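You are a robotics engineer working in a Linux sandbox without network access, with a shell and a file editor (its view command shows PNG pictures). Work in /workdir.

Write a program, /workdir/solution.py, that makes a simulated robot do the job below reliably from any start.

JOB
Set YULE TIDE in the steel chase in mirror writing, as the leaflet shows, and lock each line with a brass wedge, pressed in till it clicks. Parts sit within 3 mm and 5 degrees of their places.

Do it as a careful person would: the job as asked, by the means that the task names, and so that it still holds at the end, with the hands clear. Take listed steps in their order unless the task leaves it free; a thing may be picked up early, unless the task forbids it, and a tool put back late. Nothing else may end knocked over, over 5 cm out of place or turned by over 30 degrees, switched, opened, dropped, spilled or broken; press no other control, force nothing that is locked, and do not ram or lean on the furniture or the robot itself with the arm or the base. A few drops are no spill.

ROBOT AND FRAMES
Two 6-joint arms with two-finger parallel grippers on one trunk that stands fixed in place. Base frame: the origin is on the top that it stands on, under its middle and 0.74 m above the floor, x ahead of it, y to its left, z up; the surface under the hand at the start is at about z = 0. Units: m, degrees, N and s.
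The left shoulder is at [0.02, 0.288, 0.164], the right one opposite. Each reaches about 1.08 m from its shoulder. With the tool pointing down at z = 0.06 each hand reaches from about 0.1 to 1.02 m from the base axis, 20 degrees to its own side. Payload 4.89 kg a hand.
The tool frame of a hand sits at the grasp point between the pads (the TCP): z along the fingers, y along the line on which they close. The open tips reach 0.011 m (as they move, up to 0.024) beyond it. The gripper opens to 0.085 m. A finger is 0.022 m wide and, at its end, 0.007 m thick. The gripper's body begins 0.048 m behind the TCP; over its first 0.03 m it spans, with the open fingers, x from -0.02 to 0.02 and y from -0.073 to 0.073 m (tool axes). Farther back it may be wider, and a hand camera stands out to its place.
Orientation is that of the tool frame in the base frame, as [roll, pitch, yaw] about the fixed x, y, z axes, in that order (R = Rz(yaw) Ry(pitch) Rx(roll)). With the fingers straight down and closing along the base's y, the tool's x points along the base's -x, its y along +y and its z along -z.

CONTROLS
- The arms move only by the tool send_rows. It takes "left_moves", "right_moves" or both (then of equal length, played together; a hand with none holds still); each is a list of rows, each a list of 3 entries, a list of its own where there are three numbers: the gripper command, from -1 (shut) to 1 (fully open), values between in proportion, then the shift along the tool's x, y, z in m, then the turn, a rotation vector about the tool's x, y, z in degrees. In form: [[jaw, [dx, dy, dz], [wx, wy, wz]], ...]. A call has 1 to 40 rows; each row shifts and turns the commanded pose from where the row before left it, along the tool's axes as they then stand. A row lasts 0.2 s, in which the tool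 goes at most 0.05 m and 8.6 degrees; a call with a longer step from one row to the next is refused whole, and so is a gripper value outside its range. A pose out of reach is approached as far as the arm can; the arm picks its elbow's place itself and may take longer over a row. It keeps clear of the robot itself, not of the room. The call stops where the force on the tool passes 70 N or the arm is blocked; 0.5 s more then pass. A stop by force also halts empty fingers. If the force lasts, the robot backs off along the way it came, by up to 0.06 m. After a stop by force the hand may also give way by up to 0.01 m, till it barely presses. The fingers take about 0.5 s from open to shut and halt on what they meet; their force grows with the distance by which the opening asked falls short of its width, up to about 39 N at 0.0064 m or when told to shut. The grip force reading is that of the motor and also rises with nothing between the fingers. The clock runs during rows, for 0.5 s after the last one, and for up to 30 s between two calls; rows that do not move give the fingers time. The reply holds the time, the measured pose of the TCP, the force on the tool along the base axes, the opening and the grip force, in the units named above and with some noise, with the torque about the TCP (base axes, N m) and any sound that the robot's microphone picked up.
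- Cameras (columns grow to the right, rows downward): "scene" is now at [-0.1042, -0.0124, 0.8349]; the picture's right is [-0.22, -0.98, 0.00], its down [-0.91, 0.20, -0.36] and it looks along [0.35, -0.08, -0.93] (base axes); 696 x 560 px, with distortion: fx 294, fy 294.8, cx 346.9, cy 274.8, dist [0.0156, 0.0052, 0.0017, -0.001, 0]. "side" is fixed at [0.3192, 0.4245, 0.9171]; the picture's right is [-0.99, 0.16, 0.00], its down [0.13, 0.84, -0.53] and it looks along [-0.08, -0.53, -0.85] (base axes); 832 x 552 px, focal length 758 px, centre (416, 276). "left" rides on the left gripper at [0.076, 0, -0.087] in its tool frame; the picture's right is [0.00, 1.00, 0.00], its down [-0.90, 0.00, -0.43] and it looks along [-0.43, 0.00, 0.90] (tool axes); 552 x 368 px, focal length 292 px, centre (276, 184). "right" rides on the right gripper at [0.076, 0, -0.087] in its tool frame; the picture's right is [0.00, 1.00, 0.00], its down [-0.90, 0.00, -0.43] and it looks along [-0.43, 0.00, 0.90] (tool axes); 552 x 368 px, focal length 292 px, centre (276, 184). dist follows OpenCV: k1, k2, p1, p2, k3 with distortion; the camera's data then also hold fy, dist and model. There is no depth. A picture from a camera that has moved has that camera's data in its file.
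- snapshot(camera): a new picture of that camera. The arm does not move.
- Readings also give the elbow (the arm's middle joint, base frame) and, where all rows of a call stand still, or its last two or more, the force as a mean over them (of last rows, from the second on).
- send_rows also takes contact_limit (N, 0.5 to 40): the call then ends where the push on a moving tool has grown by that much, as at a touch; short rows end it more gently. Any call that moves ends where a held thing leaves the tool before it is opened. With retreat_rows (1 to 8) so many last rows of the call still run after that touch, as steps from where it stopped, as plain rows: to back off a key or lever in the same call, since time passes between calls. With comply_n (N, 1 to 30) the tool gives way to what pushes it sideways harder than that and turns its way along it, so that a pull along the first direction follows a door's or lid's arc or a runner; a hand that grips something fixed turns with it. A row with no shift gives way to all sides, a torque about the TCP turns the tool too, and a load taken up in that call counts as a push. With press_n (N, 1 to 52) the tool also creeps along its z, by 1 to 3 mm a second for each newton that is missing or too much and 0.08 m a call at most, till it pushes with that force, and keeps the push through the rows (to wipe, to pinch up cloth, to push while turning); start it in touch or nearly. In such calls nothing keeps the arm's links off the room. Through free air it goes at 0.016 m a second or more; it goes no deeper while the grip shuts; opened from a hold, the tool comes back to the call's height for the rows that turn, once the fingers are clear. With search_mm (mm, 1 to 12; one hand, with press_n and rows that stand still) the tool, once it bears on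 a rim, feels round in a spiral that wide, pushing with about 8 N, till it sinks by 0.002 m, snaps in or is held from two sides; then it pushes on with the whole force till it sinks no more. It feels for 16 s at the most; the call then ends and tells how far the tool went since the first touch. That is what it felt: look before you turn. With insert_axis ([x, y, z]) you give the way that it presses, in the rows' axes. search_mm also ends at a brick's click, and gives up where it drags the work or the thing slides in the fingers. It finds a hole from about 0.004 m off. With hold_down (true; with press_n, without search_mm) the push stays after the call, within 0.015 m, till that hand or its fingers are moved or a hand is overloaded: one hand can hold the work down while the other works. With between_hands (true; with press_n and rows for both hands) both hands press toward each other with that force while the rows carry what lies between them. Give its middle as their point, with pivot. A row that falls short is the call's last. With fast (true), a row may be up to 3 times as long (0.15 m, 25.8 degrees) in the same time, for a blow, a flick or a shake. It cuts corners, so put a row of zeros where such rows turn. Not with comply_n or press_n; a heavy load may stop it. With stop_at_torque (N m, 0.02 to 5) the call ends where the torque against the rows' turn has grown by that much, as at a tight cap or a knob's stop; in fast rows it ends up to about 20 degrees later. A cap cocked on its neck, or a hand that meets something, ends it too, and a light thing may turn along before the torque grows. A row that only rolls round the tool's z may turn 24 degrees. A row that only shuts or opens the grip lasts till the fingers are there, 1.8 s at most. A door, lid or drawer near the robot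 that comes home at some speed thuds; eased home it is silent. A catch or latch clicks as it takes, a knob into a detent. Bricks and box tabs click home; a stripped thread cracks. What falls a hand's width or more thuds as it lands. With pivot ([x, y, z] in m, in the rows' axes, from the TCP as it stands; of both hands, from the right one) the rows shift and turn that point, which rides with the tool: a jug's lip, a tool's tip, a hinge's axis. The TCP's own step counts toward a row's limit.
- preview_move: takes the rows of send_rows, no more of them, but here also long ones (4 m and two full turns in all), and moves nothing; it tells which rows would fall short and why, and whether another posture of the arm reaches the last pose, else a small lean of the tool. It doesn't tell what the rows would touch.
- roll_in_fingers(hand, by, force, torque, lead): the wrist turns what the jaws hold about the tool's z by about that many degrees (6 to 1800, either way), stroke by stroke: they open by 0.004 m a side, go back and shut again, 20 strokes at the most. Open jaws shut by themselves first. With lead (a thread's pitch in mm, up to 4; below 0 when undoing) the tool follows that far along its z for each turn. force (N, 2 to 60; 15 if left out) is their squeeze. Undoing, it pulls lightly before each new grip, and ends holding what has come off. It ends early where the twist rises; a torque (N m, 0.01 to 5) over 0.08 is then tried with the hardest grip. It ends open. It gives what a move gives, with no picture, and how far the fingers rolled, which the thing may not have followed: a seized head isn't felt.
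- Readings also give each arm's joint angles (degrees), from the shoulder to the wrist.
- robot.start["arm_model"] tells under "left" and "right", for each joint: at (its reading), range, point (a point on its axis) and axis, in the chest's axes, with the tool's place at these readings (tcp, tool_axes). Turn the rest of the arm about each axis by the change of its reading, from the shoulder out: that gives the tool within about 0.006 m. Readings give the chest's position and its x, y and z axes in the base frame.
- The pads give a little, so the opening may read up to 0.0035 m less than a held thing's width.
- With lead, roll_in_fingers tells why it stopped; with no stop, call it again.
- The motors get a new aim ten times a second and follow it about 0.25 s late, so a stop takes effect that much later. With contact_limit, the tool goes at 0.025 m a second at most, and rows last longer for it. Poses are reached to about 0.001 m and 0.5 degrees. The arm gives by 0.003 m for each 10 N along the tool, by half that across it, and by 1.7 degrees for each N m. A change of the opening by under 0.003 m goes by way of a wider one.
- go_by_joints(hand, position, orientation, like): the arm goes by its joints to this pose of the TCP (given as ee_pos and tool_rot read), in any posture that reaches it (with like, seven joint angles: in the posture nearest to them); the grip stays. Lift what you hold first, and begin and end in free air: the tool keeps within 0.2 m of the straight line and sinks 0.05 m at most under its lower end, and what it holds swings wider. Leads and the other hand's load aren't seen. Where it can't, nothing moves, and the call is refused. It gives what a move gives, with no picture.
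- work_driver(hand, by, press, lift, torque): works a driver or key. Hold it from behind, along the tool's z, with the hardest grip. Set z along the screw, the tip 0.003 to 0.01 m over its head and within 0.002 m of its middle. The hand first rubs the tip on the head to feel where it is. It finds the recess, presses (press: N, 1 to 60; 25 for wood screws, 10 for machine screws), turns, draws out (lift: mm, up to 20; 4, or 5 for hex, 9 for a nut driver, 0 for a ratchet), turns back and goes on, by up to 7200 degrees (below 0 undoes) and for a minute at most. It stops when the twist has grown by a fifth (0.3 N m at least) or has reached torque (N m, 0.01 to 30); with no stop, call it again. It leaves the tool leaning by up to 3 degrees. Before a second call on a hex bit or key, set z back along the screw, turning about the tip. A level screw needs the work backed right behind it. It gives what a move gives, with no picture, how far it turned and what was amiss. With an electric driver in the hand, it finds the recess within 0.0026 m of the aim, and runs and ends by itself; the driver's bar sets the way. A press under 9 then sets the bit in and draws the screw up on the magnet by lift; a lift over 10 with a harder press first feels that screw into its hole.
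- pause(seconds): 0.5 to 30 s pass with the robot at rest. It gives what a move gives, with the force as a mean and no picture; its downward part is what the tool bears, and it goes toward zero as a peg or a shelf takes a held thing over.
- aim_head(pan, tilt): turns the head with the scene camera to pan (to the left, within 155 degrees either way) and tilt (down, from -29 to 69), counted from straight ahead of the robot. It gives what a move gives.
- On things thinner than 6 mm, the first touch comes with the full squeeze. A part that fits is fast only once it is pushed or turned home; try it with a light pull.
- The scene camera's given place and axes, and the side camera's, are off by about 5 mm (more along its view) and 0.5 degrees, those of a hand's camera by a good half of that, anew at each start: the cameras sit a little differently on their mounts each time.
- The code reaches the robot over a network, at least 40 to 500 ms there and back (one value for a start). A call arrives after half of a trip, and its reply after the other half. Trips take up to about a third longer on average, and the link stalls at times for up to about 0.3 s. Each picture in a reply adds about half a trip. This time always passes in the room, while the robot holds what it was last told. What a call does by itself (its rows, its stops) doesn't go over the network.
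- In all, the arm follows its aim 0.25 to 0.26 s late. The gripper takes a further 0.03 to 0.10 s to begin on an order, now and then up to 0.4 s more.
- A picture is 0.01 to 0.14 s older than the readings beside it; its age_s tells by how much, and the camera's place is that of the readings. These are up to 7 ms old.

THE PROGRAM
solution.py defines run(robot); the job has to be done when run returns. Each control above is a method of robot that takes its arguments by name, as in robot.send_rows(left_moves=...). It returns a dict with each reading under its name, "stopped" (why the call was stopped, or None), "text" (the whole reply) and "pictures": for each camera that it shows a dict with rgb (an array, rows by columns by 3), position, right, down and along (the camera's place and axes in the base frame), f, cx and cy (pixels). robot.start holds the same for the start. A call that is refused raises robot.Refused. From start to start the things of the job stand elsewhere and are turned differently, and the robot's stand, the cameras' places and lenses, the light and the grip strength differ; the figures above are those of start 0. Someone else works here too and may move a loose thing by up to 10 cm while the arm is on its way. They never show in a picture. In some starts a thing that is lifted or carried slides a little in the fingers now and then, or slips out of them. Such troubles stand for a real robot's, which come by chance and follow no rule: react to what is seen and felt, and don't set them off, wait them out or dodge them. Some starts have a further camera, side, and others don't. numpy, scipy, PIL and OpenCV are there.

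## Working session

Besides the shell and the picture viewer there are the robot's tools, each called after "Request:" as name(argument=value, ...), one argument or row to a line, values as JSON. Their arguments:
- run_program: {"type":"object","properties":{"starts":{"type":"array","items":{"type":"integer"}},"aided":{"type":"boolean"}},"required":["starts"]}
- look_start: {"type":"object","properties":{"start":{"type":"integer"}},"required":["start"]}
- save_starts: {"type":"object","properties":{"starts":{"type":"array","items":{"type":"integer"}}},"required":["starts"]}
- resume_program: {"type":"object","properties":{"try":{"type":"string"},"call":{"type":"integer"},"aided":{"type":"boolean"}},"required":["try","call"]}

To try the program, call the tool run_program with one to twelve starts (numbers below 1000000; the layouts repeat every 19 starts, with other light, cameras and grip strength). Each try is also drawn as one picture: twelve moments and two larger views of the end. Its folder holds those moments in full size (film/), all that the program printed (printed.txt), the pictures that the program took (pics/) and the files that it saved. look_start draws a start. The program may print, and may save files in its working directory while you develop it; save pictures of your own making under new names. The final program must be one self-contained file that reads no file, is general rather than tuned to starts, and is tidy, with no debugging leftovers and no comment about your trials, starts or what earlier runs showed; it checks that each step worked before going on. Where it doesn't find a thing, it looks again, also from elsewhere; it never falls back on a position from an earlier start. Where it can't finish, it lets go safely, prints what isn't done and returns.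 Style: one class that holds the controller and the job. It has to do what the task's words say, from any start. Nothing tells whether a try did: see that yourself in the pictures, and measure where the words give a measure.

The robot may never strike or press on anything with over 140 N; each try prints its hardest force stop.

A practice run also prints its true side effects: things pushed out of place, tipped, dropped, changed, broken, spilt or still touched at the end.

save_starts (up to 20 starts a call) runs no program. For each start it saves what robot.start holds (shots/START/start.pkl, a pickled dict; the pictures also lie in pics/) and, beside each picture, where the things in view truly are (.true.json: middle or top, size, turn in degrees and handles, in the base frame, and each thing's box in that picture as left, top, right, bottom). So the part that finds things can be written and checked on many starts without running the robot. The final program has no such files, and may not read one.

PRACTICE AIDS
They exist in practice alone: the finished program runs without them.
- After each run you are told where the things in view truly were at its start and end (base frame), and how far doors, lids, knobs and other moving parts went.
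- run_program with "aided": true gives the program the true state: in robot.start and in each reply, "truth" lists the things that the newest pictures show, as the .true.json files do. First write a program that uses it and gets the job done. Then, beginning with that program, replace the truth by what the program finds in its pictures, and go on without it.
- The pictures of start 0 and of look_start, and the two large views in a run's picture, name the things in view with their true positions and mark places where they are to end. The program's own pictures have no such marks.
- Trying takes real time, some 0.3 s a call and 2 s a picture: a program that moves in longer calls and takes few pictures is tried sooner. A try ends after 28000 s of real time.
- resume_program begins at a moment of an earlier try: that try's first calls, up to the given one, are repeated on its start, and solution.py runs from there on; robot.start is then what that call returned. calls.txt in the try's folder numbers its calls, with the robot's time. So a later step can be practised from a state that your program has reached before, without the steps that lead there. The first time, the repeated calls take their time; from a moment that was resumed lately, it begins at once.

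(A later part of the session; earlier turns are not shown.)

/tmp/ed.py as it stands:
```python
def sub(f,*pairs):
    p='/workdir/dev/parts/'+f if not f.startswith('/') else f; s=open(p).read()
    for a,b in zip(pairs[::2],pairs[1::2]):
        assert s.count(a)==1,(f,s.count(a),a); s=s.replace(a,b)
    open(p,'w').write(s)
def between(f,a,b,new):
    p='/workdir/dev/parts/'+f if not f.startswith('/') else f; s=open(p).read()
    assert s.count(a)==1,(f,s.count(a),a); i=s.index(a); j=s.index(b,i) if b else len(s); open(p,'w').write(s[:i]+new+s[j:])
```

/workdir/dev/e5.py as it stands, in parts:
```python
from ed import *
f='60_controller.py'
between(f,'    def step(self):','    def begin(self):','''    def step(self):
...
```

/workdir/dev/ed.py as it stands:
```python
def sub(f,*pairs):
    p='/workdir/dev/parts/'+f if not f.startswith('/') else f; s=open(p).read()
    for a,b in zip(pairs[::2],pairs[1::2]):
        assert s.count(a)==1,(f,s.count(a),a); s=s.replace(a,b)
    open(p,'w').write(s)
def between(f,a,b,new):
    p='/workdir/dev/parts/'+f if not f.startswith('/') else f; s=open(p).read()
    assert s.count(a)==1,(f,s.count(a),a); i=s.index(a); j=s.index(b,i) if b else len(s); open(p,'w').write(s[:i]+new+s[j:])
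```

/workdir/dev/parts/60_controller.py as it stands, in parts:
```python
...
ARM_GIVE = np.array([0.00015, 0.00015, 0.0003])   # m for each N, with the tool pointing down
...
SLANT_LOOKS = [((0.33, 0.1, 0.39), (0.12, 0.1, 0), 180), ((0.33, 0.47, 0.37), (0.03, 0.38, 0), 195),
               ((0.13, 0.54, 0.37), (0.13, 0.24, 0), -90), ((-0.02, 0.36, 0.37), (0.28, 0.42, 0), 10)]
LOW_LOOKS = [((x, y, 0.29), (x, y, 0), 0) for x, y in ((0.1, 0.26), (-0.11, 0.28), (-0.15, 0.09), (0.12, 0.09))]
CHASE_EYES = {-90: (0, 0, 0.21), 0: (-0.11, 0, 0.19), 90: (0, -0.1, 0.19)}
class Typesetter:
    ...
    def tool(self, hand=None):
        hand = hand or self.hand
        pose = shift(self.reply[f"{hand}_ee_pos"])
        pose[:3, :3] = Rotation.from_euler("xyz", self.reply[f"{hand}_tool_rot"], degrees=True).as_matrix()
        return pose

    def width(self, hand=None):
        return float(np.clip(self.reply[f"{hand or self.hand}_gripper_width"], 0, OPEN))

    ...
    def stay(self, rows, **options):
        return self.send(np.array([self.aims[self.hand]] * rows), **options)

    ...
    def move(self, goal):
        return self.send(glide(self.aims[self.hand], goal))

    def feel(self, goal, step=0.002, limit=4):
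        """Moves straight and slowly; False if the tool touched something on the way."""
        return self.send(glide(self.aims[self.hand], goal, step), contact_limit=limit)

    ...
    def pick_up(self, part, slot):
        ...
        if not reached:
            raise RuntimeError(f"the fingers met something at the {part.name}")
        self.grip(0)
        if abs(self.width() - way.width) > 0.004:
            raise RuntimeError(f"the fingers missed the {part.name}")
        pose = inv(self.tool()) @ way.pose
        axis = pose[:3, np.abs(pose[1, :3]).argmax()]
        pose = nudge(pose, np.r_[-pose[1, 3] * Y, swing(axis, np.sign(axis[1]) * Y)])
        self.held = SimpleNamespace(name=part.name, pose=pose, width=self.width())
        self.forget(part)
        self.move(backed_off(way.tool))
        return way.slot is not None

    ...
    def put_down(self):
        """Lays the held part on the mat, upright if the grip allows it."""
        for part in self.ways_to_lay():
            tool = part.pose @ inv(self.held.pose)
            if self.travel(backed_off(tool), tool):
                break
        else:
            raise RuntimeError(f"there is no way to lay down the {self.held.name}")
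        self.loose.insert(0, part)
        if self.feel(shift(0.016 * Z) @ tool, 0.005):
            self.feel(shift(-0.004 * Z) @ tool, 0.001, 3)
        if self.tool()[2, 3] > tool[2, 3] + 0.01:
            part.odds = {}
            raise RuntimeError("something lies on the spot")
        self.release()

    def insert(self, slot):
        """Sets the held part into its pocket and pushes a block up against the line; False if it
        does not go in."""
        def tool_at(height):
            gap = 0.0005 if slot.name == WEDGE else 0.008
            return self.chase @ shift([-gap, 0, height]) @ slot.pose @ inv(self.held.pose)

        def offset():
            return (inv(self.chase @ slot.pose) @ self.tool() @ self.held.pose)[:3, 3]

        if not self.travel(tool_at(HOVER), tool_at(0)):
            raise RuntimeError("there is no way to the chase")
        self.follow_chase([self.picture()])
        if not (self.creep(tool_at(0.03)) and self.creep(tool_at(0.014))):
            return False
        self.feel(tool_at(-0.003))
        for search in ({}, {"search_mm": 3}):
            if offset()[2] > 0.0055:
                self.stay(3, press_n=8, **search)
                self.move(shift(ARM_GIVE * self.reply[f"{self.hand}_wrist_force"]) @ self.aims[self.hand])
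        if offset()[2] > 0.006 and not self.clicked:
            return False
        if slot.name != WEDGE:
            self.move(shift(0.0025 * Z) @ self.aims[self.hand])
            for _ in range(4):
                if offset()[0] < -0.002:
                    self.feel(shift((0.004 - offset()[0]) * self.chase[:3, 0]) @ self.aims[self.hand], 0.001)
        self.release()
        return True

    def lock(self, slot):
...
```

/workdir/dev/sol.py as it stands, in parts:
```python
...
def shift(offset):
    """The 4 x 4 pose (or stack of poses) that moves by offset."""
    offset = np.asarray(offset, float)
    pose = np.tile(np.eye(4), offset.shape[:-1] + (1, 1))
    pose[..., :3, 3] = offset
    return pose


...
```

```bash
cd /workdir/dev; ls ../runs | tail -30; cat ../runs/020_start114/trace.txt | cut -c1-190 | head -130
```

```text
018_start33
018_start34
018_start36
018_start37
018_start39
018_start4
019_start100
019_start101
019_start102
019_start103
019_start104
019_start105
019_start106
019_start107
019_start108
019_start109
019_start110
019_start111
020_start102
020_start103
020_start107
020_start109
020_start112
020_start113
020_start114
020_start115
020_start116
020_start117
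020_start118
020_start132
[133] SURVEY 1 cpu 29 chase [ 0.271  -0.0445] -90.06 D(399,88 t0 q0.76) V(401,-274 t0 q0.81) U(288,-309 t0 q0.79) T(421,-106 t0 q0.81) F(321,-194 t0 q0.81) E(220,-286 t0 q0.74) P(231,105 t0 
[143]     look from [0.24 0.16 0.15] -> [0.2  0.2  0.19]
[143]   identify 2 Y t12 q0.80 sure [0.15  0.223 0.017] {} | true Y t14 err [ 0.9  0.2 -0.2] dyaw -0.2
[147]     look from [0.06 0.29 0.15] -> [0.14 0.25 0.19]
[147]   identify 3 Y t12 q0.83 sure [0.15  0.223 0.017] {} | true Y t14 err [ 1.   0.3 -0.3] dyaw -0.1
[147]   way Y right^ c6.6 SET lean12 ax1 sp14
[158]     pick_up Y q0.75 d [ 0.6 -0.  -0.1] [ 0.  -0.1  0.4] 
[164] INSERT Y right clock 263
[168]     SLID Y [-0.1  0.1 -0.7] tilt 3 vs 0 yaw -90.0
[168]     follow_chase chase q0.97 d [-1.4 -0.2  0. ] [0.  0.  0.1] 
[175]      feel False [-8.2 -0.3  0.6] [-0.2  0.2  0.1] [-0.2, 0.7, 1.2] 
[177]      feel False [ 0.2 -0.3  3. ] [0.1 0.4 0.3] [-1.7, 1.0, -0.2] 
[189]     follow_chase chase q1.06 d [-0.1 -0.1  0. ] [0.  0.  0.1] 
[198]   identify 2 U t0 q0.87 sure [ 0.288 -0.309  0.02 ] {} | true U t0 err [ 0.9  1.5 -0.5] dyaw -0.0
[198]   way U right c3.6 SET lean0 ax1 sp14
[203]     pick_up U q0.82 d [-0.   0.4  0. ] [ 0.   0.  -0.8] 
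[210] INSERT U right clock 336
[214]     SLID U [1.1 0.6 2. ] tilt 1 vs 0 yaw -90.0
[214]     follow_chase chase q1.11 d [0.1 0.3 0. ] [0.  0.  0.2] 
[221]      feel False [-7.6 -0.2 11.2] [0.1 0.  0.1] [-0.6, 0.2, 1.0] 
[222]      press True [-8.  -0.6  9.1] [0.1 0.  0.1] [-1.6, 0.8, -0.6] 
[224] stopped: stopped in row 3 (right hand): it sank and bears again, or is held from two sides; the commanded pose is now t
[224]      search False [-7.6 -1.1  1.5] [ 0.5  0.3 -0.2] [0.7, -0.2, 0.3] stopped in row 3 (right hand): it sank and bears again, or is held from two sides; the com
[227]      feel False [-0.5 -1.3  3.7] [ 0.5  0.4 -0.2] [-0.5, 0.9, 0.1] 
[234]     follow_chase chase q0.98 d [-0.5  0.3  0. ] [0.  0.  0.1] 
[243]   identify 2 L t15 q0.75 sure [ 0.151 -0.061  0.016] {} | true L t16 err [ 1.4  0.8 -1. ] dyaw 0.4
[247]   identify 3 L t16 q0.80 sure [ 0.151 -0.061  0.016] {} | true L t16 err [ 1.3  0.5 -1. ] dyaw 0.7
[247]   way L right c0.4 SET lean16 ax1 sp14
[252]     pick_up L q0.80 d [-0.5 -0.  -0. ] [ 0. -0. -0.] 
[259] INSERT L right clock 410
[263]     SLID L [ 0.5 -0.7 -1.5] tilt 3 vs 0 yaw -90.0
[263]     follow_chase chase q1.07 d [0.5 0.3 0. ] [0.  0.  0.2] 
[272]      feel False [-8.2  0.3  8.1] [ 0.1 -0.4  0.5] [0.5, -0.6, 0.3] 
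[273]      press True [-8.5  0.4  7.5] [0.5 0.2 0.4] [-1.4, -2.2, 8.0] 
[275] stopped: stopped in row 3 (right hand): it sank and bears again, or is held from two sides; the commanded pose is now t
[275]      search False [-7.3 -1.  -2. ] [ 0.4  0.4 -0.1] [0.8, 0.0, 0.1] stopped in row 3 (right hand): it sank and bears again, or is held from two sides; the com
[278]      feel False [ 0.1 -1.1  1.6] [ 0.4  0.6 -0.1] [0.8, 1.1, 0.8] 
[285]     follow_chase chase q1.02 d [-0.1  0.7  0. ] [0.  0.  0.2] 
[294]     look from [ 0.13 -0.22  0.16] -> [ 0.17 -0.26  0.2 ]
[294]   identify 2 E t0 q0.94 sure [ 0.221 -0.286  0.02 ] {} | true E t0 err [ 1.6  1.  -0.5] dyaw 0.5
[294]   way E left^ c5.5 SET lean0 ax1 sp14
[306]     pick_up E q0.86 d [0.6 0.5 0. ] [ 0.   0.  -0.3] 
[313] INSERT E left clock 493
[317]     SLID E [-1.8 -0.5 -0.1] tilt 0 vs 0 yaw -90.0
[317]     follow_chase chase q0.86 d [1.5 0.5 0. ] [0.  0.  0.1] 
[326]      feel False [-7.4 -0.   9.5] [-0.2 -0.3  0.1] [0.1, -1.0, 0.4] 
[327]      press True [-7.2 -0.3  6.2] [-0.2 -0.3  0.1] [-2.1, -0.6, -0.1] 
[329] stopped: stopped in row 3 (left hand): it sank and bears again, or is held from two sides; the commanded pose is now th
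[329]      search False [-15.2   1.2  -1.4] [-0.6  0.2 -0.3] [-0.1, 0.1, 1.8] stopped in row 3 (left hand): it sank and bears again, or is held from two sides; the comm
[332]      feel False [-1.   1.   1.6] [-0.5  0.4 -0.3] [-0.2, 2.0, -0.2] 
[345]     follow_chase chase q1.01 d [1.2 2.  0. ] [ 0.   0.  -0.7] 
[356]   identify 2 wedge t0 q0.95 sure [ 0.13  -0.195  0.01 ] {} | true wedge t0 err [ 1.1  1.6 -0.5] dyaw 0.8
[356]   way wedge left^ c5.1 SET lean0 ax1 sp14
[369]     pick_up wedge q0.78 d [-1.1 -0.3  0. ] [ 0.   0.  -0.9] 
[376] INSERT wedge left clock 610
[380]     follow_chase chase q0.69 d [ 0.3 -0.4  0. ] [0. 0. 0.] 
[387]      feel False [-0.6  0.1 12.7] [-0.   0.1  0. ] [0.2, 1.5, -0.6] 
[388]      press True [-0.2  0.9  9.9] [0.3 0.1 0. ] [-0.1, 4.1, 4.4] 
[390] stopped: stopped in row 3 (left hand): it sank and bears again, or is held from two sides; the commanded pose is now th
[390] text: heard: snap
[390]      search False [-1.7 -1.5 -0.8] [-0.8 -0.3 -0.4] [-0.6, -0.1, 0.2] stopped in row 3 (left hand): it sank and bears again, or is held from two sides; the comm
[409]      press True [-6.5 -1.3 33.2]  [-3.0, 3.4, 13.1] 
[420]   identify 2 T t0 q0.97 sure [ 0.421 -0.107  0.02 ] {} | true T t0 err [ 1.2 -0.2 -0.5] dyaw -0.6
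[420]   way T right c0.7 SET lean0 ax1 sp14
[427]     pick_up T q0.93 d [-0.4  1.1  0. ] [0.  0.  0.4] 
[433] INSERT T right clock 700
[437]     follow_chase chase q0.93 d [-1.5 -0.8  0. ] [0.  0.  0.3] 
[446]      feel False [-8.1  0.4  9.9] [ 0.1 -0.1 -0.2] [-0.1, 0.6, 0.5] 
[447]      press True [-8.3  0.6  9.5] [ 0.3 -0.  -0.2] [-1.2, -1.5, 7.8] 
[449] stopped: stopped in row 3 (right hand): it sank and bears again, or is held from two sides; the commanded pose is now t
[449]      search False [-7.2 -0.9 -1.1] [-0.4 -0.1 -0.1] [-0.9, 0.0, 1.2] stopped in row 3 (right hand): it sank and bears again, or is held from two sides; the com
[452]      feel False [ 0.3 -1.6  2.2] [-0.4  0.2  0. ] [0.1, -0.3, -0.2] 
[461]     follow_chase chase q1.01 d [-0.8 -0.7  0. ] [0.  0.  0.1] 
[470]   identify 2 I t14 q0.62 unsure [0.149 0.036 0.015] {'L': 0.81} | true I t17 err [ 0.3 -0.1 -0.6] dyaw -0.6
[476]   identify 3 I t15 q0.62 unsure [0.149 0.036 0.015] {} | true I t17 err [ 0.4  0.1 -0.8] dyaw -0.7
[480]   identify 4 I t15 q0.68 sure [0.149 0.036 0.015] {} | true I t17 err [ 0.3  0.2 -0.8] dyaw -0.7
[480]   way I right c0.4 SET lean15 ax1 sp14
[485]     pick_up I q0.67 d [ 1.   0.5 -0.1] [ 0.  -0.   0.2] 
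[492] INSERT I right clock 808
[496]     SLID I [-0.3  0.3 -1.1] tilt 3 vs 0 yaw -90.0
[496]     follow_chase chase q1.17 d [-1.4  0.2  0. ] [0.  0.  0.2] 
[500]      feel False [-8.3  0.2  9.2] [ 0.2 -0.  -0.3] [-0.9, 0.1, 0.6] 
[501]      press True [-8.4 -0.4  8.2] [ 0.2 -0.  -0.3] [-2.9, -0.2, 6.4] 
[503] stopped: stopped in row 3 (right hand): it sank and bears again, or is held from two sides; the commanded pose is now t
[503]      search False [-8.3 -1.5 -1.5] [-0.4 -0.3 -0.2] [-0.2, 0.2, 0.4] stopped in row 3 (right hand): it sank and bears again, or is held from two sides; the com
[506]      feel False [ 0.5 -1.2  1.1] [-0.4 -0.3 -0.2] [0.0, 0.9, -0.5] 
[513]     follow_chase chase q1.11 d [-1.4  0.1  0. ] [0.  0.  0.3] 
[524]   identify 2 D t0 q0.89 sure [0.399 0.088 0.02 ] {} | true D t0 err [ 0.9  0.1 -0.5] dyaw 0.3
[524]   way D left c0.5 SET lean0 ax1 sp14
[529]     pick_up D q0.86 d [-0.3  0.1  0. ] [0.  0.  0.2] 
[536] INSERT D left clock 875
[540]     follow_chase chase q0.98 d [ 0.  -0.4  0. ] [ 0.  0. -0.] 
[549]      feel False [-7.8 -0.5  9.3] [ 0.  -0.1  0. ] [1.3, -0.5, 0.2] 
[550]      press True [-7.9 -1.   3.6] [-0.1  0.   0. ] [-1.1, 0.0, -0.2] 
[553]      feel False [ 0.8 -1.4  6.4] [-0.  0.  0.] [0.2, 0.9, -0.5] 
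[560]     follow_chase chase q0.94 d [-0.5 -0.1  0. ] [0.  0.  0.2] 
[569]   identify 2 E t0 q0.80 sure [0.079 0.111 0.012] {} | true E t0 err [ 1.2  0.4 -0.5] dyaw -0.2
[569]   way E right c2.3 SET lean0 ax1 sp14
[576]     pick_up E q0.76 d [ 0.1 -0.9  0. ] [0.  0.  0.3] 
[583] INSERT E right clock 944
[587]     follow_chase chase q0.89 d [-1.2 -0.6  0. ] [0.  0.  0.2] 
[596]      feel False [-7.4 -0.1  9.7] [ 0.1 -0.1 -0.4] [0.4, -0.3, -0.1] 
[597]      press True [-8.1 -0.3  9. ] [ 0.1 -0.1 -0.4] [-5.8, -1.9, 7.5] 
[599] stopped: stopped in row 3 (right hand): it sank and bears again, or is held from two sides; the commanded pose is now t
[599]      search False [-8.5 -1.3 -0.4] [-0.5 -0.3  0.2] [-0.3, 0.3, 0.9] stopped in row 3 (right hand): it sank and bears again, or is held from two sides; the com
[602]      feel False [ 0.1 -1.1  3. ] [-0.5 -0.2  0.2] [0.0, 2.3, 0.0] 
[611]     follow_chase chase q1.08 d [-0.8 -0.5  0. ] [ 0.   0.  -0.1] 
[622]   identify 2 wedge t0 q0.91 sure [ 0.239 -0.411  0.01 ] {} | true wedge t0 err [ 0.4  1.1 -0.5] dyaw -0.5
[622]   way wedge left c5.2 SET lean0 ax1 sp14
[626] preview: left hand would fall short: row 15 (row 15: the arm would meet the other arm; short by 0.006 m and 0.0 degrees; no clear posture reaches the last pose
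[627] preview: left hand would fall short: row 14, 15, 18 (row 14: the arm would meet the other arm; short by 0.006 m and 1.0 degrees; no clear posture reaches the l
[628] preview: left hand would fall short: row 17 (row 17: the arm would meet the other arm; short by 0.007 m and 0.0 degrees; no clear posture reaches the last pose
[629] preview: left hand would fall short: row 17 (row 17: the arm would meet the other arm; short by 0.009 m and 0.0 degrees; no clear posture reaches the last pose
[629]   way wedge left c6.2 SET lean0 ax1 sp8
[631] preview: left hand would fall short: row 15 (row 15: the arm would meet the other arm; short by 0.007 m and 0.0 degrees; no clear posture reaches the last pose
[632] preview: left hand would fall short: row 14, 15, 18 (row 14: the arm would meet the other arm; short by 0.008 m and 2.0 degrees; no clear posture reaches the l
[633] preview: left hand would fall short: row 17 (row 17: the arm would meet the other arm; short by 0.007 m and 0.0 degrees; no clear posture reaches the last pose
[634] preview: left hand would fall short: row 17 (row 17: the arm would meet the other arm; short by 0.009 m and 0.0 degrees; no clear posture reaches the last pose
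[634]   way wedge left^ c6.2 SET lean0 ax1 sp14
[646]     pick_up wedge q0.80 d [-0.2  1.7  0. ] [0.  0.  0.5] 
[651] INSERT wedge left clock 1044
[655]     follow_chase chase q0.64 d [ 1.  -0.5  0. ] [ 0.   0.  -0.1] 
[662]      feel False [-0.5  0.2  8.4] [-0.3 -0.2  0. ] [-0.2, 0.8, -1.2] 
[663]      press True [-0.3 -0.4  4.5] [-0.5 -0.2  0. ] [-6.0, 2.0, 1.1] 
[678] text: heard: snap
[679]      press True [-5.9  0.5 33.4]  [-2.3, 3.4, 13.8] 
[686]     follow_chase chase q1.05 d [-1.1 -0.1  0. ] [0. 0. 0.] 
```

```bash
cd /workdir/dev; cp -r parts parts_020; cp sol.py sol_020.py; python - <<'E'
from ed import *
F='60_controller.py'
sub(F,
'''               ((0.13, 0.54, 0.37), (0.13, 0.24, 0), -90), ((-0.02, 0.36, 0.37), (0.28, 0.42, 0), 10)]
''','''               ((0.13, 0.54, 0.37), (0.13, 0.24, 0), -90), ((-0.02, 0.36, 0.37), (0.28, 0.42, 0), 10),
               ((0.13, 0.12, 0.33), (0.13, 0.42, 0), 90)]
''',
'''        self.held = SimpleNamespace(name=part.name, pose=pose, width=self.width())
''','''        self.held = SimpleNamespace(name=part.name, pose=pose, width=self.width(), touched_early=False)
''',
'''        """Lays the held part on the mat, upright if the grip allows it."""
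''','''        """Lays the held part on the mat, upright if the grip allows it. If it touches early at
        two spots, it hangs low in the fingers and is let go there."""
''',
'''        if self.tool()[2, 3] > tool[2, 3] + 0.01:
            part.odds = {}
''','''        if self.tool()[2, 3] > tool[2, 3] + 0.01 and not self.held.touched_early:
            part.odds, self.held.touched_early = {}, True
''',
'''        for search in ({}, {"search_mm": 3}):
            if offset()[2] > 0.0055:
                self.stay(3, press_n=8, **search)
                self.move(shift(ARM_GIVE * self.reply[f"{self.hand}_wrist_force"]) @ self.aims[self.hand])
''','''        for search in ({}, {"search_mm": 2}, {"search_mm": 4}):
            if offset()[2] > 0.0055 and not self.clicked:
                self.stay(3, press_n=8, **search)
                self.move(shift(ARM_GIVE * self.reply[f"{self.hand}_wrist_force"]) @ self.aims[self.hand])
                if offset()[2] > 0.002:
                    self.feel(shift(-(offset()[2] + 0.003) * Z) @ self.aims[self.hand])
''',
'''                    self.feel(shift((0.004 - offset()[0]) * self.chase[:3, 0]) @ self.aims[self.hand], 0.001)
''','''                    self.feel(shift((0.004 - offset()[0]) * self.chase[:3, 0]) @ self.aims[self.hand], 0.001)
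            if abs(offset()[1]) < 0.0025:   # the block in the pocket tells where that is
                self.chase = self.chase @ shift(offset()[1] * Y)
''')
E
./build.sh; cat ../solution.py; grep -n "clicked" parts/60_controller.py
```

```text
1484 sol.py
import sys
sys.path.insert(0,'/workdir/dev')
import devrun
def run(robot): devrun.run(robot)
35:        self.held, self.clicked = None, False
69:            self.clicked = sound != "pop"
534:            if offset()[2] > 0.0055 and not self.clicked:
539:        if offset()[2] > 0.006 and not self.clicked:
553:        if it has not clicked."""
569:                if self.clicked:
572:        locked, self.clicked = self.clicked, False
```

Request:
run_program(
  starts=[117,132,119,120,121,122,123,124,125,126,127,128],
  aided=true,
)

```text
start 117: the program ran to its end; ended at 1552 s after 963 calls; force stops 0; side effects: none; picture: runs/021_start117/film.png
truly, at the start (base frame, m): letter y block middle [0.206, 0.263, 0.018], turned 178.0 degrees; letter u block middle [0.467, -0.088, 0.021], turned 47.0 degrees; letter l block middle [0.294, 0.293, 0.021], turned -52.0 degrees; letter e block middle [0.482, 0.012, 0.021], turned 52.0 degrees; letter t block middle [0.183, -0.11, 0.012], turned 179.0 degrees; letter i block middle [0.202, 0.138, 0.017], turned -132.0 degrees; letter d block middle [0.411, 0.201, 0.021], turned -112.0 degrees; letter e block middle [0.559, 0.265, 0.012], turned -10.0 degrees; brass wedge middle [0.21, 0.02, 0.017], turned 94.0 degrees; brass wedge middle [0.269, -0.271, 0.019], turned -37.0 degrees; type leaflet middle [0.625, 0.005, 0.133], turned -90.0 degrees; red t-shirt middle [0.45, 0.429, 0.039]; white shirt tray middle [0.455, 0.425, 0.025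], turned -90.0 degrees; type project board middle [0.365, 0.005, 0.005], turned -90.0 degrees; steel type chase middle [0.32, 0.005, 0.016], turned -90.0 degrees; letter f block middle [0.37, -0.145, 0.021], turned -87.0 degrees
truly, at the end (base frame, m): letter y block middle [0.354, -0.045, 0.024], turned -90.0 degrees; letter u block middle [0.354, -0.013, 0.024], turned -90.0 degrees; letter l block middle [0.354, 0.014, 0.024], turned -90.0 degrees; letter e block middle [0.354, 0.04, 0.024], turned -90.0 degrees; letter t block middle [0.286, -0.041, 0.024], turned -90.0 degrees; letter i block middle [0.286, -0.02, 0.024], turned 90.0 degrees; letter d block middle [0.286, 0.004, 0.024], turned -90.0 degrees; letter e block middle [0.286, 0.035, 0.024], turned -90.0 degrees; brass wedge middle [0.354, 0.062, 0.022], turned 90.0 degrees; brass wedge middle [0.286, 0.057, 0.022], turned 90.0 degrees; red t-shirt middle [0.45, 0.429, 0.039]; blue t-shirt middle [0.459, -0.41, 0.038]; white shirt tray middle [0.455, 0.425, 0.025], turned -90.0 degrees; grey shirt tray middle [0.455, -0.415, 0.025], turned -90.0 degrees; letter v block middle [0.45, -0.225, 0.021], turned -85.0 degrees; letter f block middle [0.37, -0.145, 0.021], turned -87.0 degrees
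Setback: the Y slipped out of the fingers.
Both lines are set and locked.
calls 963 clock 1551.2 real 1933 cpu 154

start 132: the program ran to its end; ended at 1324 s after 915 calls; force stops 0; side effects: none; picture: runs/021_start132/film.png
truly, at the start (base frame, m): letter y block middle [0.434, -0.072, 0.021], turned 117.0 degrees; letter u block middle [0.094, -0.284, 0.012], turned 12.0 degrees; letter l block middle [0.135, 0.121, 0.012], turned -118.0 degrees; letter e block middle [0.403, -0.181, 0.021], turned 176.0 degrees; letter t block middle [0.211, -0.398, 0.018], turned -66.0 degrees; letter i block middle [0.255, 0.121, 0.021], turned -59.0 degrees; letter d block middle [0.309, 0.033, 0.021], turned 176.0 degrees; letter e block middle [0.414, 0.175, 0.021], turned -141.0 degrees; brass wedge middle [0.21, -0.296, 0.019], turned 27.0 degrees; brass wedge middle [0.131, -0.105, 0.01], turned -89.0 degrees; type leaflet middle [0.575, -0.095, 0.133], turned -90.0 degrees; blue t-shirt middle [0.409, -0.509, 0.038]; grey shirt tray middle [0.405, -0.515, 0.025], turned -90.0 degrees; type project board middle [0.315, -0.095, 0.005], turned -90.0 degrees; red t-shirt middle [0.4, 0.329, 0.039]
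truly, at the end (base frame, m): letter y block middle [0.304, -0.145, 0.024], turned -90.0 degrees; letter u block middle [0.304, -0.113, 0.024], turned -90.0 degrees; letter l block middle [0.304, -0.086, 0.024], turned -90.0 degrees; letter e block middle [0.236, -0.065, 0.024], turned -89.0 degrees; letter t block middle [0.236, -0.141, 0.024], turned -90.0 degrees; letter i block middle [0.236, -0.12, 0.024], turned 90.0 degrees; letter d block middle [0.236, -0.096, 0.024], turned -90.0 degrees; letter e block middle [0.304, -0.06, 0.024], turned -90.0 degrees; brass wedge middle [0.236, -0.043, 0.022], turned 91.0 degrees; brass wedge middle [0.304, -0.037, 0.022], turned -90.0 degrees; red t-shirt middle [0.4, 0.329, 0.039]; blue t-shirt middle [0.409, -0.509, 0.038]; white shirt tray middle [0.405, 0.325, 0.025], turned -90.0 degrees; grey shirt tray middle [0.405, -0.515, 0.025], turned -90.0 degrees; letter v block middle [0.4, -0.325, 0.021], turned -85.0 degrees; letter f block middle [0.32, -0.245, 0.021], turned -87.0 degrees
Setback: the Y slipped out of the fingers.
Setback: something lies on the spot.
Both lines are set and locked.
calls 915 clock 1323.4 real 1762 cpu 134

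start 119: the program ran to its end; ended at 1189 s after 695 calls; force stops 0; side effects: none; picture: runs/021_start119/film.png
truly, at the start (base frame, m): letter y block middle [0.182, 0.126, 0.012], turned 82.0 degrees; letter u block middle [0.225, -0.187, 0.021], turned 73.0 degrees; letter l block middle [0.183, 0.177, 0.012], turned -61.0 degrees; letter e block middle [0.273, -0.271, 0.012], turned -116.0 degrees; letter t block middle [0.303, -0.066, 0.021], turned -99.0 degrees; letter i block middle [0.439, 0.063, 0.021], turned 17.0 degrees; letter d block middle [0.435, 0.146, 0.021], turned -98.0 degrees; letter e block middle [0.246, 0.374, 0.012], turned 54.0 degrees; brass wedge middle [0.496, -0.019, 0.019], turned -149.0 degrees; brass wedge middle [0.179, 0.004, 0.01], turned 104.0 degrees; letter v block middle [0.45, -0.175, 0.021], turned -85.0 degrees; type leaflet middle [0.625, 0.055, 0.133], turned -90.0 degrees; letter f block middle [0.37, -0.095, 0.021], turned -87.0 degrees; blue t-shirt middle [0.459, -0.36, 0.038]; grey shirt tray middle [0.455, -0.365, 0.025], turned -90.0 degrees; red t-shirt middle [0.45, 0.479, 0.039]
truly, at the end (base frame, m): letter y block middle [0.354, 0.005, 0.024], turned -90.0 degrees; letter u block middle [0.354, 0.037, 0.024], turned -90.0 degrees; letter l block middle [0.354, 0.064, 0.024], turned -90.0 degrees; letter e block middle [0.354, 0.09, 0.024], turned -90.0 degrees; letter t block middle [0.286, 0.009, 0.024], turned -90.0 degrees; letter i block middle [0.286, 0.03, 0.024], turned -90.0 degrees; letter d block middle [0.286, 0.054, 0.024], turned -90.0 degrees; letter e block middle [0.286, 0.085, 0.024], turned -90.0 degrees; brass wedge middle [0.286, 0.107, 0.022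], turned 90.0 degrees; brass wedge middle [0.354, 0.112, 0.022], turned 90.0 degrees; red t-shirt middle [0.45, 0.479, 0.039]; blue t-shirt middle [0.459, -0.36, 0.038]; white shirt tray middle [0.455, 0.475, 0.025], turned -90.0 degrees; grey shirt tray middle [0.455, -0.365, 0.025], turned -90.0 degrees; letter v block middle [0.45, -0.175, 0.021], turned -85.0 degrees; letter f block middle [0.37, -0.095, 0.021], turned -87.0 degrees
Both lines are set and locked.
calls 695 clock 1188.1 real 1457 cpu 67

start 120: the program ran to its end; ended at 891 s after 652 calls; force stops 0; side effects: none; picture: runs/021_start120/film.png
truly, at the start (base frame, m): letter y block middle [0.503, 0.332, 0.021], turned -175.0 degrees; letter u block middle [0.126, -0.081, 0.012], turned -29.0 degrees; letter l block middle [0.182, 0.132, 0.012], turned -20.0 degrees; letter e block middle [0.488, 0.058, 0.021], turned -153.0 degrees; letter t block middle [0.126, -0.153, 0.012], turned -101.0 degrees; letter i block middle [0.216, 0.032, 0.021], turned -175.0 degrees; letter d block middle [0.455, 0.213, 0.021], turned -82.0 degrees; letter e block middle [0.462, 0.269, 0.021], turned -2.0 degrees; brass wedge middle [0.427, 0.064, 0.019], turned 102.0 degrees; brass wedge middle [0.335, -0.171, 0.019], turned -73.0 degrees; type leaflet middle [0.625, 0.055, 0.133], turned -90.0 degrees; letter f block middle [0.37, -0.095, 0.021], turned -87.0 degrees; letter v block middle [0.45, -0.175, 0.021], turned -85.0 degrees; type project board middle [0.365, 0.055, 0.005], turned -90.0 degrees; red t-shirt middle [0.45, 0.479, 0.039]; steel type chase middle [0.32, 0.055, 0.016], turned -90.0 degrees
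truly, at the end (base frame, m): letter y block middle [0.354, 0.005, 0.024], turned -90.0 degrees; letter u block middle [0.354, 0.037, 0.024], turned -90.0 degrees; letter l block middle [0.354, 0.064, 0.024], turned -90.0 degrees; letter e block middle [0.286, 0.085, 0.024], turned -90.0 degrees; letter t block middle [0.286, 0.009, 0.024], turned -90.0 degrees; letter i block middle [0.286, 0.031, 0.024], turned -90.0 degrees; letter d block middle [0.286, 0.054, 0.024], turned -90.0 degrees; letter e block middle [0.354, 0.09, 0.024], turned -90.0 degrees; brass wedge middle [0.286, 0.108, 0.022], turned -90.0 degrees; brass wedge middle [0.354, 0.113, 0.022], turned 90.0 degrees; red t-shirt middle [0.45, 0.479, 0.039]; blue t-shirt middle [0.459, -0.36, 0.038]; white shirt tray middle [0.455, 0.475, 0.025], turned -90.0 degrees; grey shirt tray middle [0.455, -0.365, 0.025], turned -90.0 degrees; letter v block middle [0.45, -0.175, 0.021], turned -85.0 degrees; letter f block middle [0.37, -0.095, 0.021], turned -87.0 degrees
Both lines are set and locked.
calls 652 clock 890.7 real 1249 cpu 48

start 121: the program ran to its end; ended at 1546 s after 1112 calls; force stops 0; side effects: none; picture: runs/021_start121/film.png
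truly, at the start (base frame, m): letter y block middle [0.268, 0.208, 0.021], turned 87.0 degrees; letter u block middle [0.275, -0.369, 0.012], turned 157.0 degrees; letter l block middle [0.203, 0.029, 0.018], turned -48.0 degrees; letter e block middle [0.496, 0.025, 0.021], turned -170.0 degrees; letter t block middle [0.189, 0.162, 0.015], turned 138.0 degrees; letter i block middle [0.332, 0.214, 0.021], turned 95.0 degrees; letter d block middle [0.424, 0.184, 0.021], turned 2.0 degrees; letter e block middle [0.188, 0.262, 0.014], turned -143.0 degrees; brass wedge middle [0.352, -0.258, 0.019], turned 55.0 degrees; brass wedge middle [0.184, -0.1, 0.01], turned 164.0 degrees; type leaflet middle [0.633, -0.007, 0.133], turned -90.0 degrees; red t-shirt middle [0.45, 0.429, 0.039]; white shirt tray middle [0.455, 0.425, 0.025], turned -90.0 degrees; letter v block middle [0.45, -0.225, 0.021], turned -85.0 degrees; letter f block middle [0.37, -0.145, 0.021], turned -87.0 degrees; type project board middle [0.365, 0.005, 0.005], turned -90.0 degrees
truly, at the end (base frame, m): letter y block middle [0.354, -0.045, 0.024], turned -90.0 degrees; letter u block middle [0.354, -0.013, 0.024], turned -90.0 degrees; letter l block middle [0.354, 0.014, 0.024], turned -90.0 degrees; letter e block middle [0.354, 0.04, 0.024], turned -90.0 degrees; letter t block middle [0.286, -0.041, 0.024], turned -90.0 degrees; letter i block middle [0.286, -0.02, 0.024], turned -90.0 degrees; letter d block middle [0.286, 0.004, 0.024], turned -90.0 degrees; letter e block middle [0.286, 0.035, 0.024], turned -90.0 degrees; brass wedge middle [0.286, 0.057, 0.022], turned 90.0 degrees; brass wedge middle [0.354, 0.062, 0.022], turned 90.0 degrees; red t-shirt middle [0.45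, 0.429, 0.039]; blue t-shirt middle [0.459, -0.41, 0.038]; grey shirt tray middle [0.455, -0.415, 0.025], turned -90.0 degrees; white shirt tray middle [0.455, 0.425, 0.025], turned -90.0 degrees; letter v block middle [0.45, -0.225, 0.021], turned -85.0 degrees; letter f block middle [0.37, -0.145, 0.021], turned -87.0 degrees
Setback: the wedge slipped out of the fingers.
Setback: the E slipped out of the fingers.
Both lines are set and locked.
calls 1112 clock 1546.3 real 1921 cpu 138

start 122: the program ran to its end; ended at 1684 s after 1098 calls; force stops 0; side effects: none; picture: runs/021_start122/film.png
truly, at the start (base frame, m): letter y block middle [0.434, -0.05, 0.021], turned -83.0 degrees; letter u block middle [0.24, -0.314, 0.021], turned -159.0 degrees; letter l block middle [0.197, -0.167, 0.012], turned -166.0 degrees; letter e block middle [0.428, -0.225, 0.021], turned 173.0 degrees; letter t block middle [0.207, 0.053, 0.018], turned -98.0 degrees; letter i block middle [0.468, 0.143, 0.021], turned 159.0 degrees; letter d block middle [0.203, 0.151, 0.018], turned -30.0 degrees; letter e block middle [0.392, 0.146, 0.021], turned 79.0 degrees; brass wedge middle [0.444, -0.13, 0.019], turned -26.0 degrees; brass wedge middle [0.217, -0.409, 0.008], turned 83.0 degrees; red t-shirt middle [0.45, 0.329, 0.039]; white shirt tray middle [0.455, 0.325, 0.025], turned -90.0 degrees; blue t-shirt middle [0.459, -0.51, 0.038]; letter v block middle [0.45, -0.325, 0.021], turned -85.0 degrees; type leaflet middle [0.625, -0.095, 0.133], turned -90.0 degrees; grey shirt tray middle [0.455, -0.515, 0.025], turned -90.0 degrees
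truly, at the end (base frame, m): letter y block middle [0.353, -0.145, 0.024], turned -90.0 degrees; letter u block middle [0.353, -0.113, 0.024], turned -90.0 degrees; letter l block middle [0.353, -0.086, 0.024], turned -90.0 degrees; letter e block middle [0.285, -0.065, 0.024], turned -90.0 degrees; letter t block middle [0.286, -0.141, 0.024], turned -90.0 degrees; letter i block middle [0.286, -0.12, 0.024], turned -90.0 degrees; letter d block middle [0.286, -0.096, 0.024], turned -90.0 degrees; letter e block middle [0.353, -0.06, 0.024], turned -90.0 degrees; brass wedge middle [0.353, -0.038, 0.022], turned -90.0 degrees; brass wedge middle [0.285, -0.043, 0.022], turned 90.0 degrees; red t-shirt middle [0.45, 0.329, 0.039]; blue t-shirt middle [0.459, -0.51, 0.038]; white shirt tray middle [0.455, 0.325, 0.025], turned -90.0 degrees; grey shirt tray middle [0.455, -0.515, 0.025], turned -90.0 degrees; letter v block middle [0.45, -0.325, 0.021], turned -85.0 degrees; letter f block middle [0.37, -0.245, 0.021], turned -87.0 degrees
Setback: the U slipped out of the fingers.
Setback: the wedge slipped out of the fingers.
Both lines are set and locked.
calls 1098 clock 1684.0 real 2112 cpu 144

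start 123: the program ran to its end; ended at 1325 s after 785 calls; force stops 0; side effects: none; picture: runs/021_start123/film.png
truly, at the start (base frame, m): letter y block middle [0.434, -0.028, 0.021], turned 16.0 degrees; letter u block middle [0.41, -0.14, 0.021], turned -134.0 degrees; letter l block middle [0.153, -0.017, 0.018], turned -111.0 degrees; letter e block middle [0.415, -0.195, 0.021], turned -95.0 degrees; letter t block middle [0.142, -0.174, 0.012], turned -21.0 degrees; letter i block middle [0.151, 0.213, 0.012], turned 13.0 degrees; letter d block middle [0.432, 0.12, 0.021], turned 85.0 degrees; letter e block middle [0.167, 0.122, 0.021], turned -167.0 degrees; brass wedge middle [0.159, -0.268, 0.017], turned -60.0 degrees; brass wedge middle [0.309, -0.352, 0.008], turned 90.0 degrees; type leaflet middle [0.578, -0.033, 0.133], turned -90.0 degrees; blue t-shirt middle [0.409, -0.46, 0.038]; grey shirt tray middle [0.405, -0.466, 0.025], turned -90.0 degrees; letter v block middle [0.4, -0.275, 0.021], turned -85.0 degrees; type project board middle [0.315, -0.045, 0.005], turned -90.0 degrees; letter p block middle [0.23, 0.105, 0.021], turned -96.0 degrees
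truly, at the end (base frame, m): letter y block middle [0.304, -0.095, 0.024], turned -90.0 degrees; letter u block middle [0.304, -0.063, 0.024], turned -90.0 degrees; letter l block middle [0.304, -0.036, 0.024], turned -90.0 degrees; letter e block middle [0.304, -0.01, 0.024], turned -90.0 degrees; letter t block middle [0.236, -0.091, 0.024], turned -90.0 degrees; letter i block middle [0.236, -0.069, 0.024], turned -90.0 degrees; letter d block middle [0.236, -0.046, 0.024], turned -90.0 degrees; letter e block middle [0.236, -0.014, 0.024], turned -90.0 degrees; brass wedge middle [0.236, 0.008, 0.022], turned -90.0 degrees; brass wedge middle [0.304, 0.013, 0.022], turned -90.0 degrees; red t-shirt middle [0.4, 0.379, 0.039]; blue t-shirt middle [0.409, -0.46, 0.038]; white shirt tray middle [0.405, 0.375, 0.025], turned -90.0 degrees; grey shirt tray middle [0.405, -0.466, 0.025], turned -90.0 degrees; letter v block middle [0.4, -0.275, 0.021], turned -85.0 degrees; letter f block middle [0.32, -0.195, 0.021], turned -87.0 degrees
Both lines are set and locked.
calls 785 clock 1324.8 real 1649 cpu 95

start 124: the program ran to its end; ended at 924 s after 638 calls; force stops 0; side effects: none; picture: runs/021_start124/film.png
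truly, at the start (base frame, m): letter y block middle [0.202, 0.142, 0.017], turned -34.0 degrees; letter u block middle [0.237, -0.254, 0.021], turned 111.0 degrees; letter l block middle [0.453, 0.15, 0.021], turned 19.0 degrees; letter e block middle [0.314, -0.2, 0.021], turned 163.0 degrees; letter t block middle [0.184, -0.019, 0.012], turned 50.0 degrees; letter i block middle [0.445, 0.254, 0.021], turned 156.0 degrees; letter d block middle [0.334, 0.256, 0.021], turned 177.0 degrees; letter e block middle [0.365, 0.193, 0.021], turned 92.0 degrees; brass wedge middle [0.488, -0.015, 0.019], turned -160.0 degrees; brass wedge middle [0.16, -0.304, 0.01], turned 89.0 degrees; type leaflet middle [0.625, 0.005, 0.133], turned -90.0 degrees; red t-shirt middle [0.45, 0.429, 0.039]; white shirt tray middle [0.455, 0.425, 0.025], turned -90.0 degrees; letter v block middle [0.45, -0.225, 0.021], turned -85.0 degrees; letter f block middle [0.37, -0.145, 0.021], turned -87.0 degrees; type project board middle [0.365, 0.005, 0.005], turned -90.0 degrees
truly, at the end (base frame, m): letter y block middle [0.354, -0.045, 0.024], turned -90.0 degrees; letter u block middle [0.354, -0.013, 0.024], turned -90.0 degrees; letter l block middle [0.354, 0.014, 0.024], turned -90.0 degrees; letter e block middle [0.286, 0.035, 0.024], turned -90.0 degrees; letter t block middle [0.286, -0.041, 0.024], turned -90.0 degrees; letter i block middle [0.286, -0.019, 0.024], turned -90.0 degrees; letter d block middle [0.286, 0.004, 0.024], turned -90.0 degrees; letter e block middle [0.354, 0.04, 0.024], turned -90.0 degrees; brass wedge middle [0.286, 0.058, 0.022], turned -90.0 degrees; brass wedge middle [0.354, 0.063, 0.022], turned 90.0 degrees; red t-shirt middle [0.45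, 0.429, 0.039]; blue t-shirt middle [0.459, -0.41, 0.038]; white shirt tray middle [0.455, 0.425, 0.025], turned -90.0 degrees; letter v block middle [0.45, -0.225, 0.021], turned -85.0 degrees; grey shirt tray middle [0.455, -0.415, 0.025], turned -90.0 degrees; letter f block middle [0.37, -0.145, 0.021], turned -87.0 degrees
Both lines are set and locked.
calls 638 clock 923.9 real 1256 cpu 43

start 125: the program ran to its end; ended at 1281 s after 937 calls; force stops 0; side effects: none; picture: runs/021_start125/film.png
truly, at the start (base frame, m): letter y block middle [0.394, 0.053, 0.021], turned 22.0 degrees; letter u block middle [0.197, -0.36, 0.017], turned -141.0 degrees; letter l block middle [0.373, 0.2, 0.021], turned 162.0 degrees; letter e block middle [0.135, -0.136, 0.012], turned -114.0 degrees; letter t block middle [0.421, -0.041, 0.021], turned 148.0 degrees; letter i block middle [0.453, 0.23, 0.021], turned 34.0 degrees; letter d block middle [0.32, 0.078, 0.021], turned -108.0 degrees; letter e block middle [0.238, 0.246, 0.021], turned 120.0 degrees; brass wedge middle [0.249, -0.206, 0.019], turned 21.0 degrees; brass wedge middle [0.129, -0.263, 0.01], turned -137.0 degrees; type leaflet middle [0.575, -0.045, 0.133], turned -90.0 degrees; letter v block middle [0.4, -0.275, 0.021], turned -85.0 degrees; red t-shirt middle [0.4, 0.379, 0.039]; white shirt tray middle [0.405, 0.375, 0.025], turned -90.0 degrees; letter f block middle [0.32, -0.195, 0.021], turned -87.0 degrees; blue t-shirt middle [0.409, -0.46, 0.038]
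truly, at the end (base frame, m): letter y block middle [0.304, -0.095, 0.024], turned -90.0 degrees; letter u block middle [0.304, -0.063, 0.024], turned -90.0 degrees; letter l block middle [0.304, -0.036, 0.024], turned -90.0 degrees; letter e block middle [0.236, -0.015, 0.024], turned -90.0 degrees; letter t block middle [0.236, -0.091, 0.024], turned -90.0 degrees; letter i block middle [0.237, -0.07, 0.024], turned 90.0 degrees; letter d block middle [0.237, -0.046, 0.024], turned -90.0 degrees; letter e block middle [0.304, -0.01, 0.024], turned -90.0 degrees; brass wedge middle [0.236, 0.007, 0.022], turned 90.0 degrees; brass wedge middle [0.304, 0.012, 0.022], turned -90.0 degrees; red t-shirt middle [0.4, 0.379, 0.039]; blue t-shirt middle [0.409, -0.46, 0.038]; white shirt tray middle [0.405, 0.375, 0.025], turned -90.0 degrees; grey shirt tray middle [0.405, -0.465, 0.025], turned -90.0 degrees; letter v block middle [0.4, -0.275, 0.021], turned -85.0 degrees; letter f block middle [0.32, -0.195, 0.021], turned -87.0 degrees
Setback: the Y slipped out of the fingers.
Setback: the I slipped out of the fingers.
Both lines are set and locked.
calls 937 clock 1281.4 real 1659 cpu 94

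start 126: the program ran to its end; ended at 923 s after 690 calls; force stops 0; side effects: none; picture: runs/021_start126/film.png
truly, at the start (base frame, m): letter y block middle [0.437, 0.086, 0.021], turned 77.0 degrees; letter u block middle [0.306, -0.268, 0.021], turned 118.0 degrees; letter l block middle [0.178, 0.276, 0.021], turned -37.0 degrees; letter e block middle [0.372, -0.281, 0.021], turned -92.0 degrees; letter t block middle [0.112, -0.085, 0.012], turned -69.0 degrees; letter i block middle [0.14, 0.049, 0.012], turned -43.0 degrees; letter d block middle [0.451, 0.282, 0.021], turned -139.0 degrees; letter e block middle [0.375, 0.279, 0.021], turned -168.0 degrees; brass wedge middle [0.33, 0.129, 0.019], turned 116.0 degrees; brass wedge middle [0.432, -0.076, 0.019], turned -94.0 degrees; type leaflet middle [0.575, 0.005, 0.133], turned -90.0 degrees; red t-shirt middle [0.4, 0.429, 0.039]; white shirt tray middle [0.405, 0.425, 0.025], turned -90.0 degrees; letter v block middle [0.4, -0.225, 0.021], turned -85.0 degrees; letter f block middle [0.32, -0.145, 0.021], turned -87.0 degrees; type project board middle [0.315, 0.005, 0.005], turned -90.0 degrees
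truly, at the end (base frame, m): letter y block middle [0.305, -0.045, 0.024], turned -90.0 degrees; letter u block middle [0.304, -0.013, 0.024], turned -90.0 degrees; letter l block middle [0.304, 0.014, 0.024], turned -90.0 degrees; letter e block middle [0.304, 0.04, 0.024], turned -90.0 degrees; letter t block middle [0.236, -0.041, 0.024], turned -90.0 degrees; letter i block middle [0.236, -0.02, 0.024], turned -90.0 degrees; letter d block middle [0.237, 0.004, 0.024], turned -90.0 degrees; letter e block middle [0.237, 0.035, 0.024], turned -90.0 degrees; brass wedge middle [0.236, 0.057, 0.022], turned -90.0 degrees; brass wedge middle [0.304, 0.062, 0.022], turned -90.0 degrees; red t-shirt middle [0.4, 0.429, 0.039]; blue t-shirt middle [0.409, -0.41, 0.038]; white shirt tray middle [0.405, 0.425, 0.025], turned -90.0 degrees; grey shirt tray middle [0.405, -0.415, 0.025], turned -90.0 degrees; letter v block middle [0.4, -0.225, 0.021], turned -85.0 degrees; letter f block middle [0.32, -0.145, 0.021], turned -87.0 degrees
Both lines are set and locked.
calls 690 clock 923.3 real 1283 cpu 55

start 127: the program ran to its end; ended at 1746 s after 1159 calls; force stops 0; side effects: none; picture: runs/021_start127/film.png
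truly, at the start (base frame, m): letter y block middle [0.276, 0.237, 0.012], turned 98.0 degrees; letter u block middle [0.463, -0.274, 0.021], turned 88.0 degrees; letter l block middle [0.429, -0.105, 0.021], turned 32.0 degrees; letter e block middle [0.445, -0.185, 0.021], turned 45.0 degrees; letter t block middle [0.207, -0.226, 0.018], turned 172.0 degrees; letter i block middle [0.483, 0.108, 0.021], turned 74.0 degrees; letter d block middle [0.179, -0.007, 0.012], turned -14.0 degrees; letter e block middle [0.456, -0.01, 0.021], turned 173.0 degrees; brass wedge middle [0.195, -0.161, 0.008], turned -173.0 degrees; brass wedge middle [0.282, -0.222, 0.019], turned -85.0 degrees; type leaflet middle [0.625, -0.095, 0.133], turned -90.0 degrees; letter v block middle [0.45, -0.325, 0.021], turned -85.0 degrees; letter f block middle [0.37, -0.245, 0.021], turned -87.0 degrees; blue t-shirt middle [0.459, -0.509, 0.038]; grey shirt tray middle [0.455, -0.515, 0.025], turned -90.0 degrees; red t-shirt middle [0.45, 0.329, 0.039]
truly, at the end (base frame, m): letter y block middle [0.354, -0.145, 0.024], turned -90.0 degrees; letter u block middle [0.354, -0.113, 0.024], turned -90.0 degrees; letter l block middle [0.354, -0.086, 0.024], turned -90.0 degrees; letter e block middle [0.354, -0.06, 0.024], turned -90.0 degrees; letter t block middle [0.286, -0.141, 0.024], turned -90.0 degrees; letter i block middle [0.286, -0.12, 0.024], turned -90.0 degrees; letter d block middle [0.286, -0.096, 0.024], turned -90.0 degrees; letter e block middle [0.286, -0.065, 0.024], turned -90.0 degrees; brass wedge middle [0.354, -0.037, 0.022], turned -90.0 degrees; brass wedge middle [0.286, -0.043, 0.022], turned -90.0 degrees; red t-shirt middle [0.45, 0.329, 0.039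]; blue t-shirt middle [0.459, -0.509, 0.038]; white shirt tray middle [0.455, 0.325, 0.025], turned -90.0 degrees; grey shirt tray middle [0.455, -0.515, 0.025], turned -90.0 degrees; letter v block middle [0.45, -0.325, 0.021], turned -85.0 degrees; letter f block middle [0.37, -0.245, 0.021], turned -87.0 degrees
Setback: the fingers missed the Y.
Setback: the Y slipped out of the fingers.
Setback: the E slipped out of the fingers.
Setback: the D is not in its place.
Both lines are set and locked.
calls 1159 clock 1746.3 real 2150 cpu 142

start 128: the program ran to its end; ended at 915 s after 650 calls; force stops 0; side effects: none; picture: runs/021_start128/film.png
truly, at the start (base frame, m): letter y block middle [0.349, 0.172, 0.021], turned 20.0 degrees; letter u block middle [0.152, -0.204, 0.012], turned -132.0 degrees; letter l block middle [0.41, 0.145, 0.021], turned -126.0 degrees; letter e block middle [0.467, -0.088, 0.021], turned 108.0 degrees; letter t block middle [0.479, 0.094, 0.021], turned 110.0 degrees; letter i block middle [0.343, 0.291, 0.021], turned 171.0 degrees; letter d block middle [0.274, 0.267, 0.021], turned 179.0 degrees; letter e block middle [0.22, 0.148, 0.021], turned 99.0 degrees; brass wedge middle [0.247, -0.233, 0.019], turned -53.0 degrees; brass wedge middle [0.223, -0.14, 0.019], turned -19.0 degrees; type leaflet middle [0.625, 0.005, 0.133], turned -90.0 degrees; letter v block middle [0.45, -0.225, 0.021], turned -85.0 degrees; letter f block middle [0.37, -0.145, 0.021], turned -87.0 degrees; type project board middle [0.365, 0.005, 0.005], turned -90.0 degrees; steel type chase middle [0.32, 0.005, 0.016], turned -90.0 degrees; red t-shirt middle [0.45, 0.429, 0.039]
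truly, at the end (base frame, m): letter y block middle [0.354, -0.045, 0.024], turned -90.0 degrees; letter u block middle [0.354, -0.013, 0.024], turned -90.0 degrees; letter l block middle [0.354, 0.014, 0.024], turned -90.0 degrees; letter e block middle [0.354, 0.04, 0.024], turned -91.0 degrees; letter t block middle [0.286, -0.041, 0.024], turned -90.0 degrees; letter i block middle [0.286, -0.02, 0.024], turned -90.0 degrees; letter d block middle [0.286, 0.004, 0.024], turned -90.0 degrees; letter e block middle [0.286, 0.035, 0.024], turned -90.0 degrees; brass wedge middle [0.286, 0.057, 0.022], turned 90.0 degrees; brass wedge middle [0.354, 0.062, 0.022], turned -90.0 degrees; red t-shirt middle [0.45, 0.429, 0.039]; blue t-shirt middle [0.459, -0.41, 0.038]; white shirt tray middle [0.455, 0.425, 0.025], turned -90.0 degrees; letter v block middle [0.45, -0.225, 0.021], turned -85.0 degrees; grey shirt tray middle [0.455, -0.415, 0.025], turned -90.0 degrees; letter f block middle [0.37, -0.145, 0.021], turned -87.0 degrees
Both lines are set and locked.
calls 650 clock 914.5 real 1265 cpu 54
```

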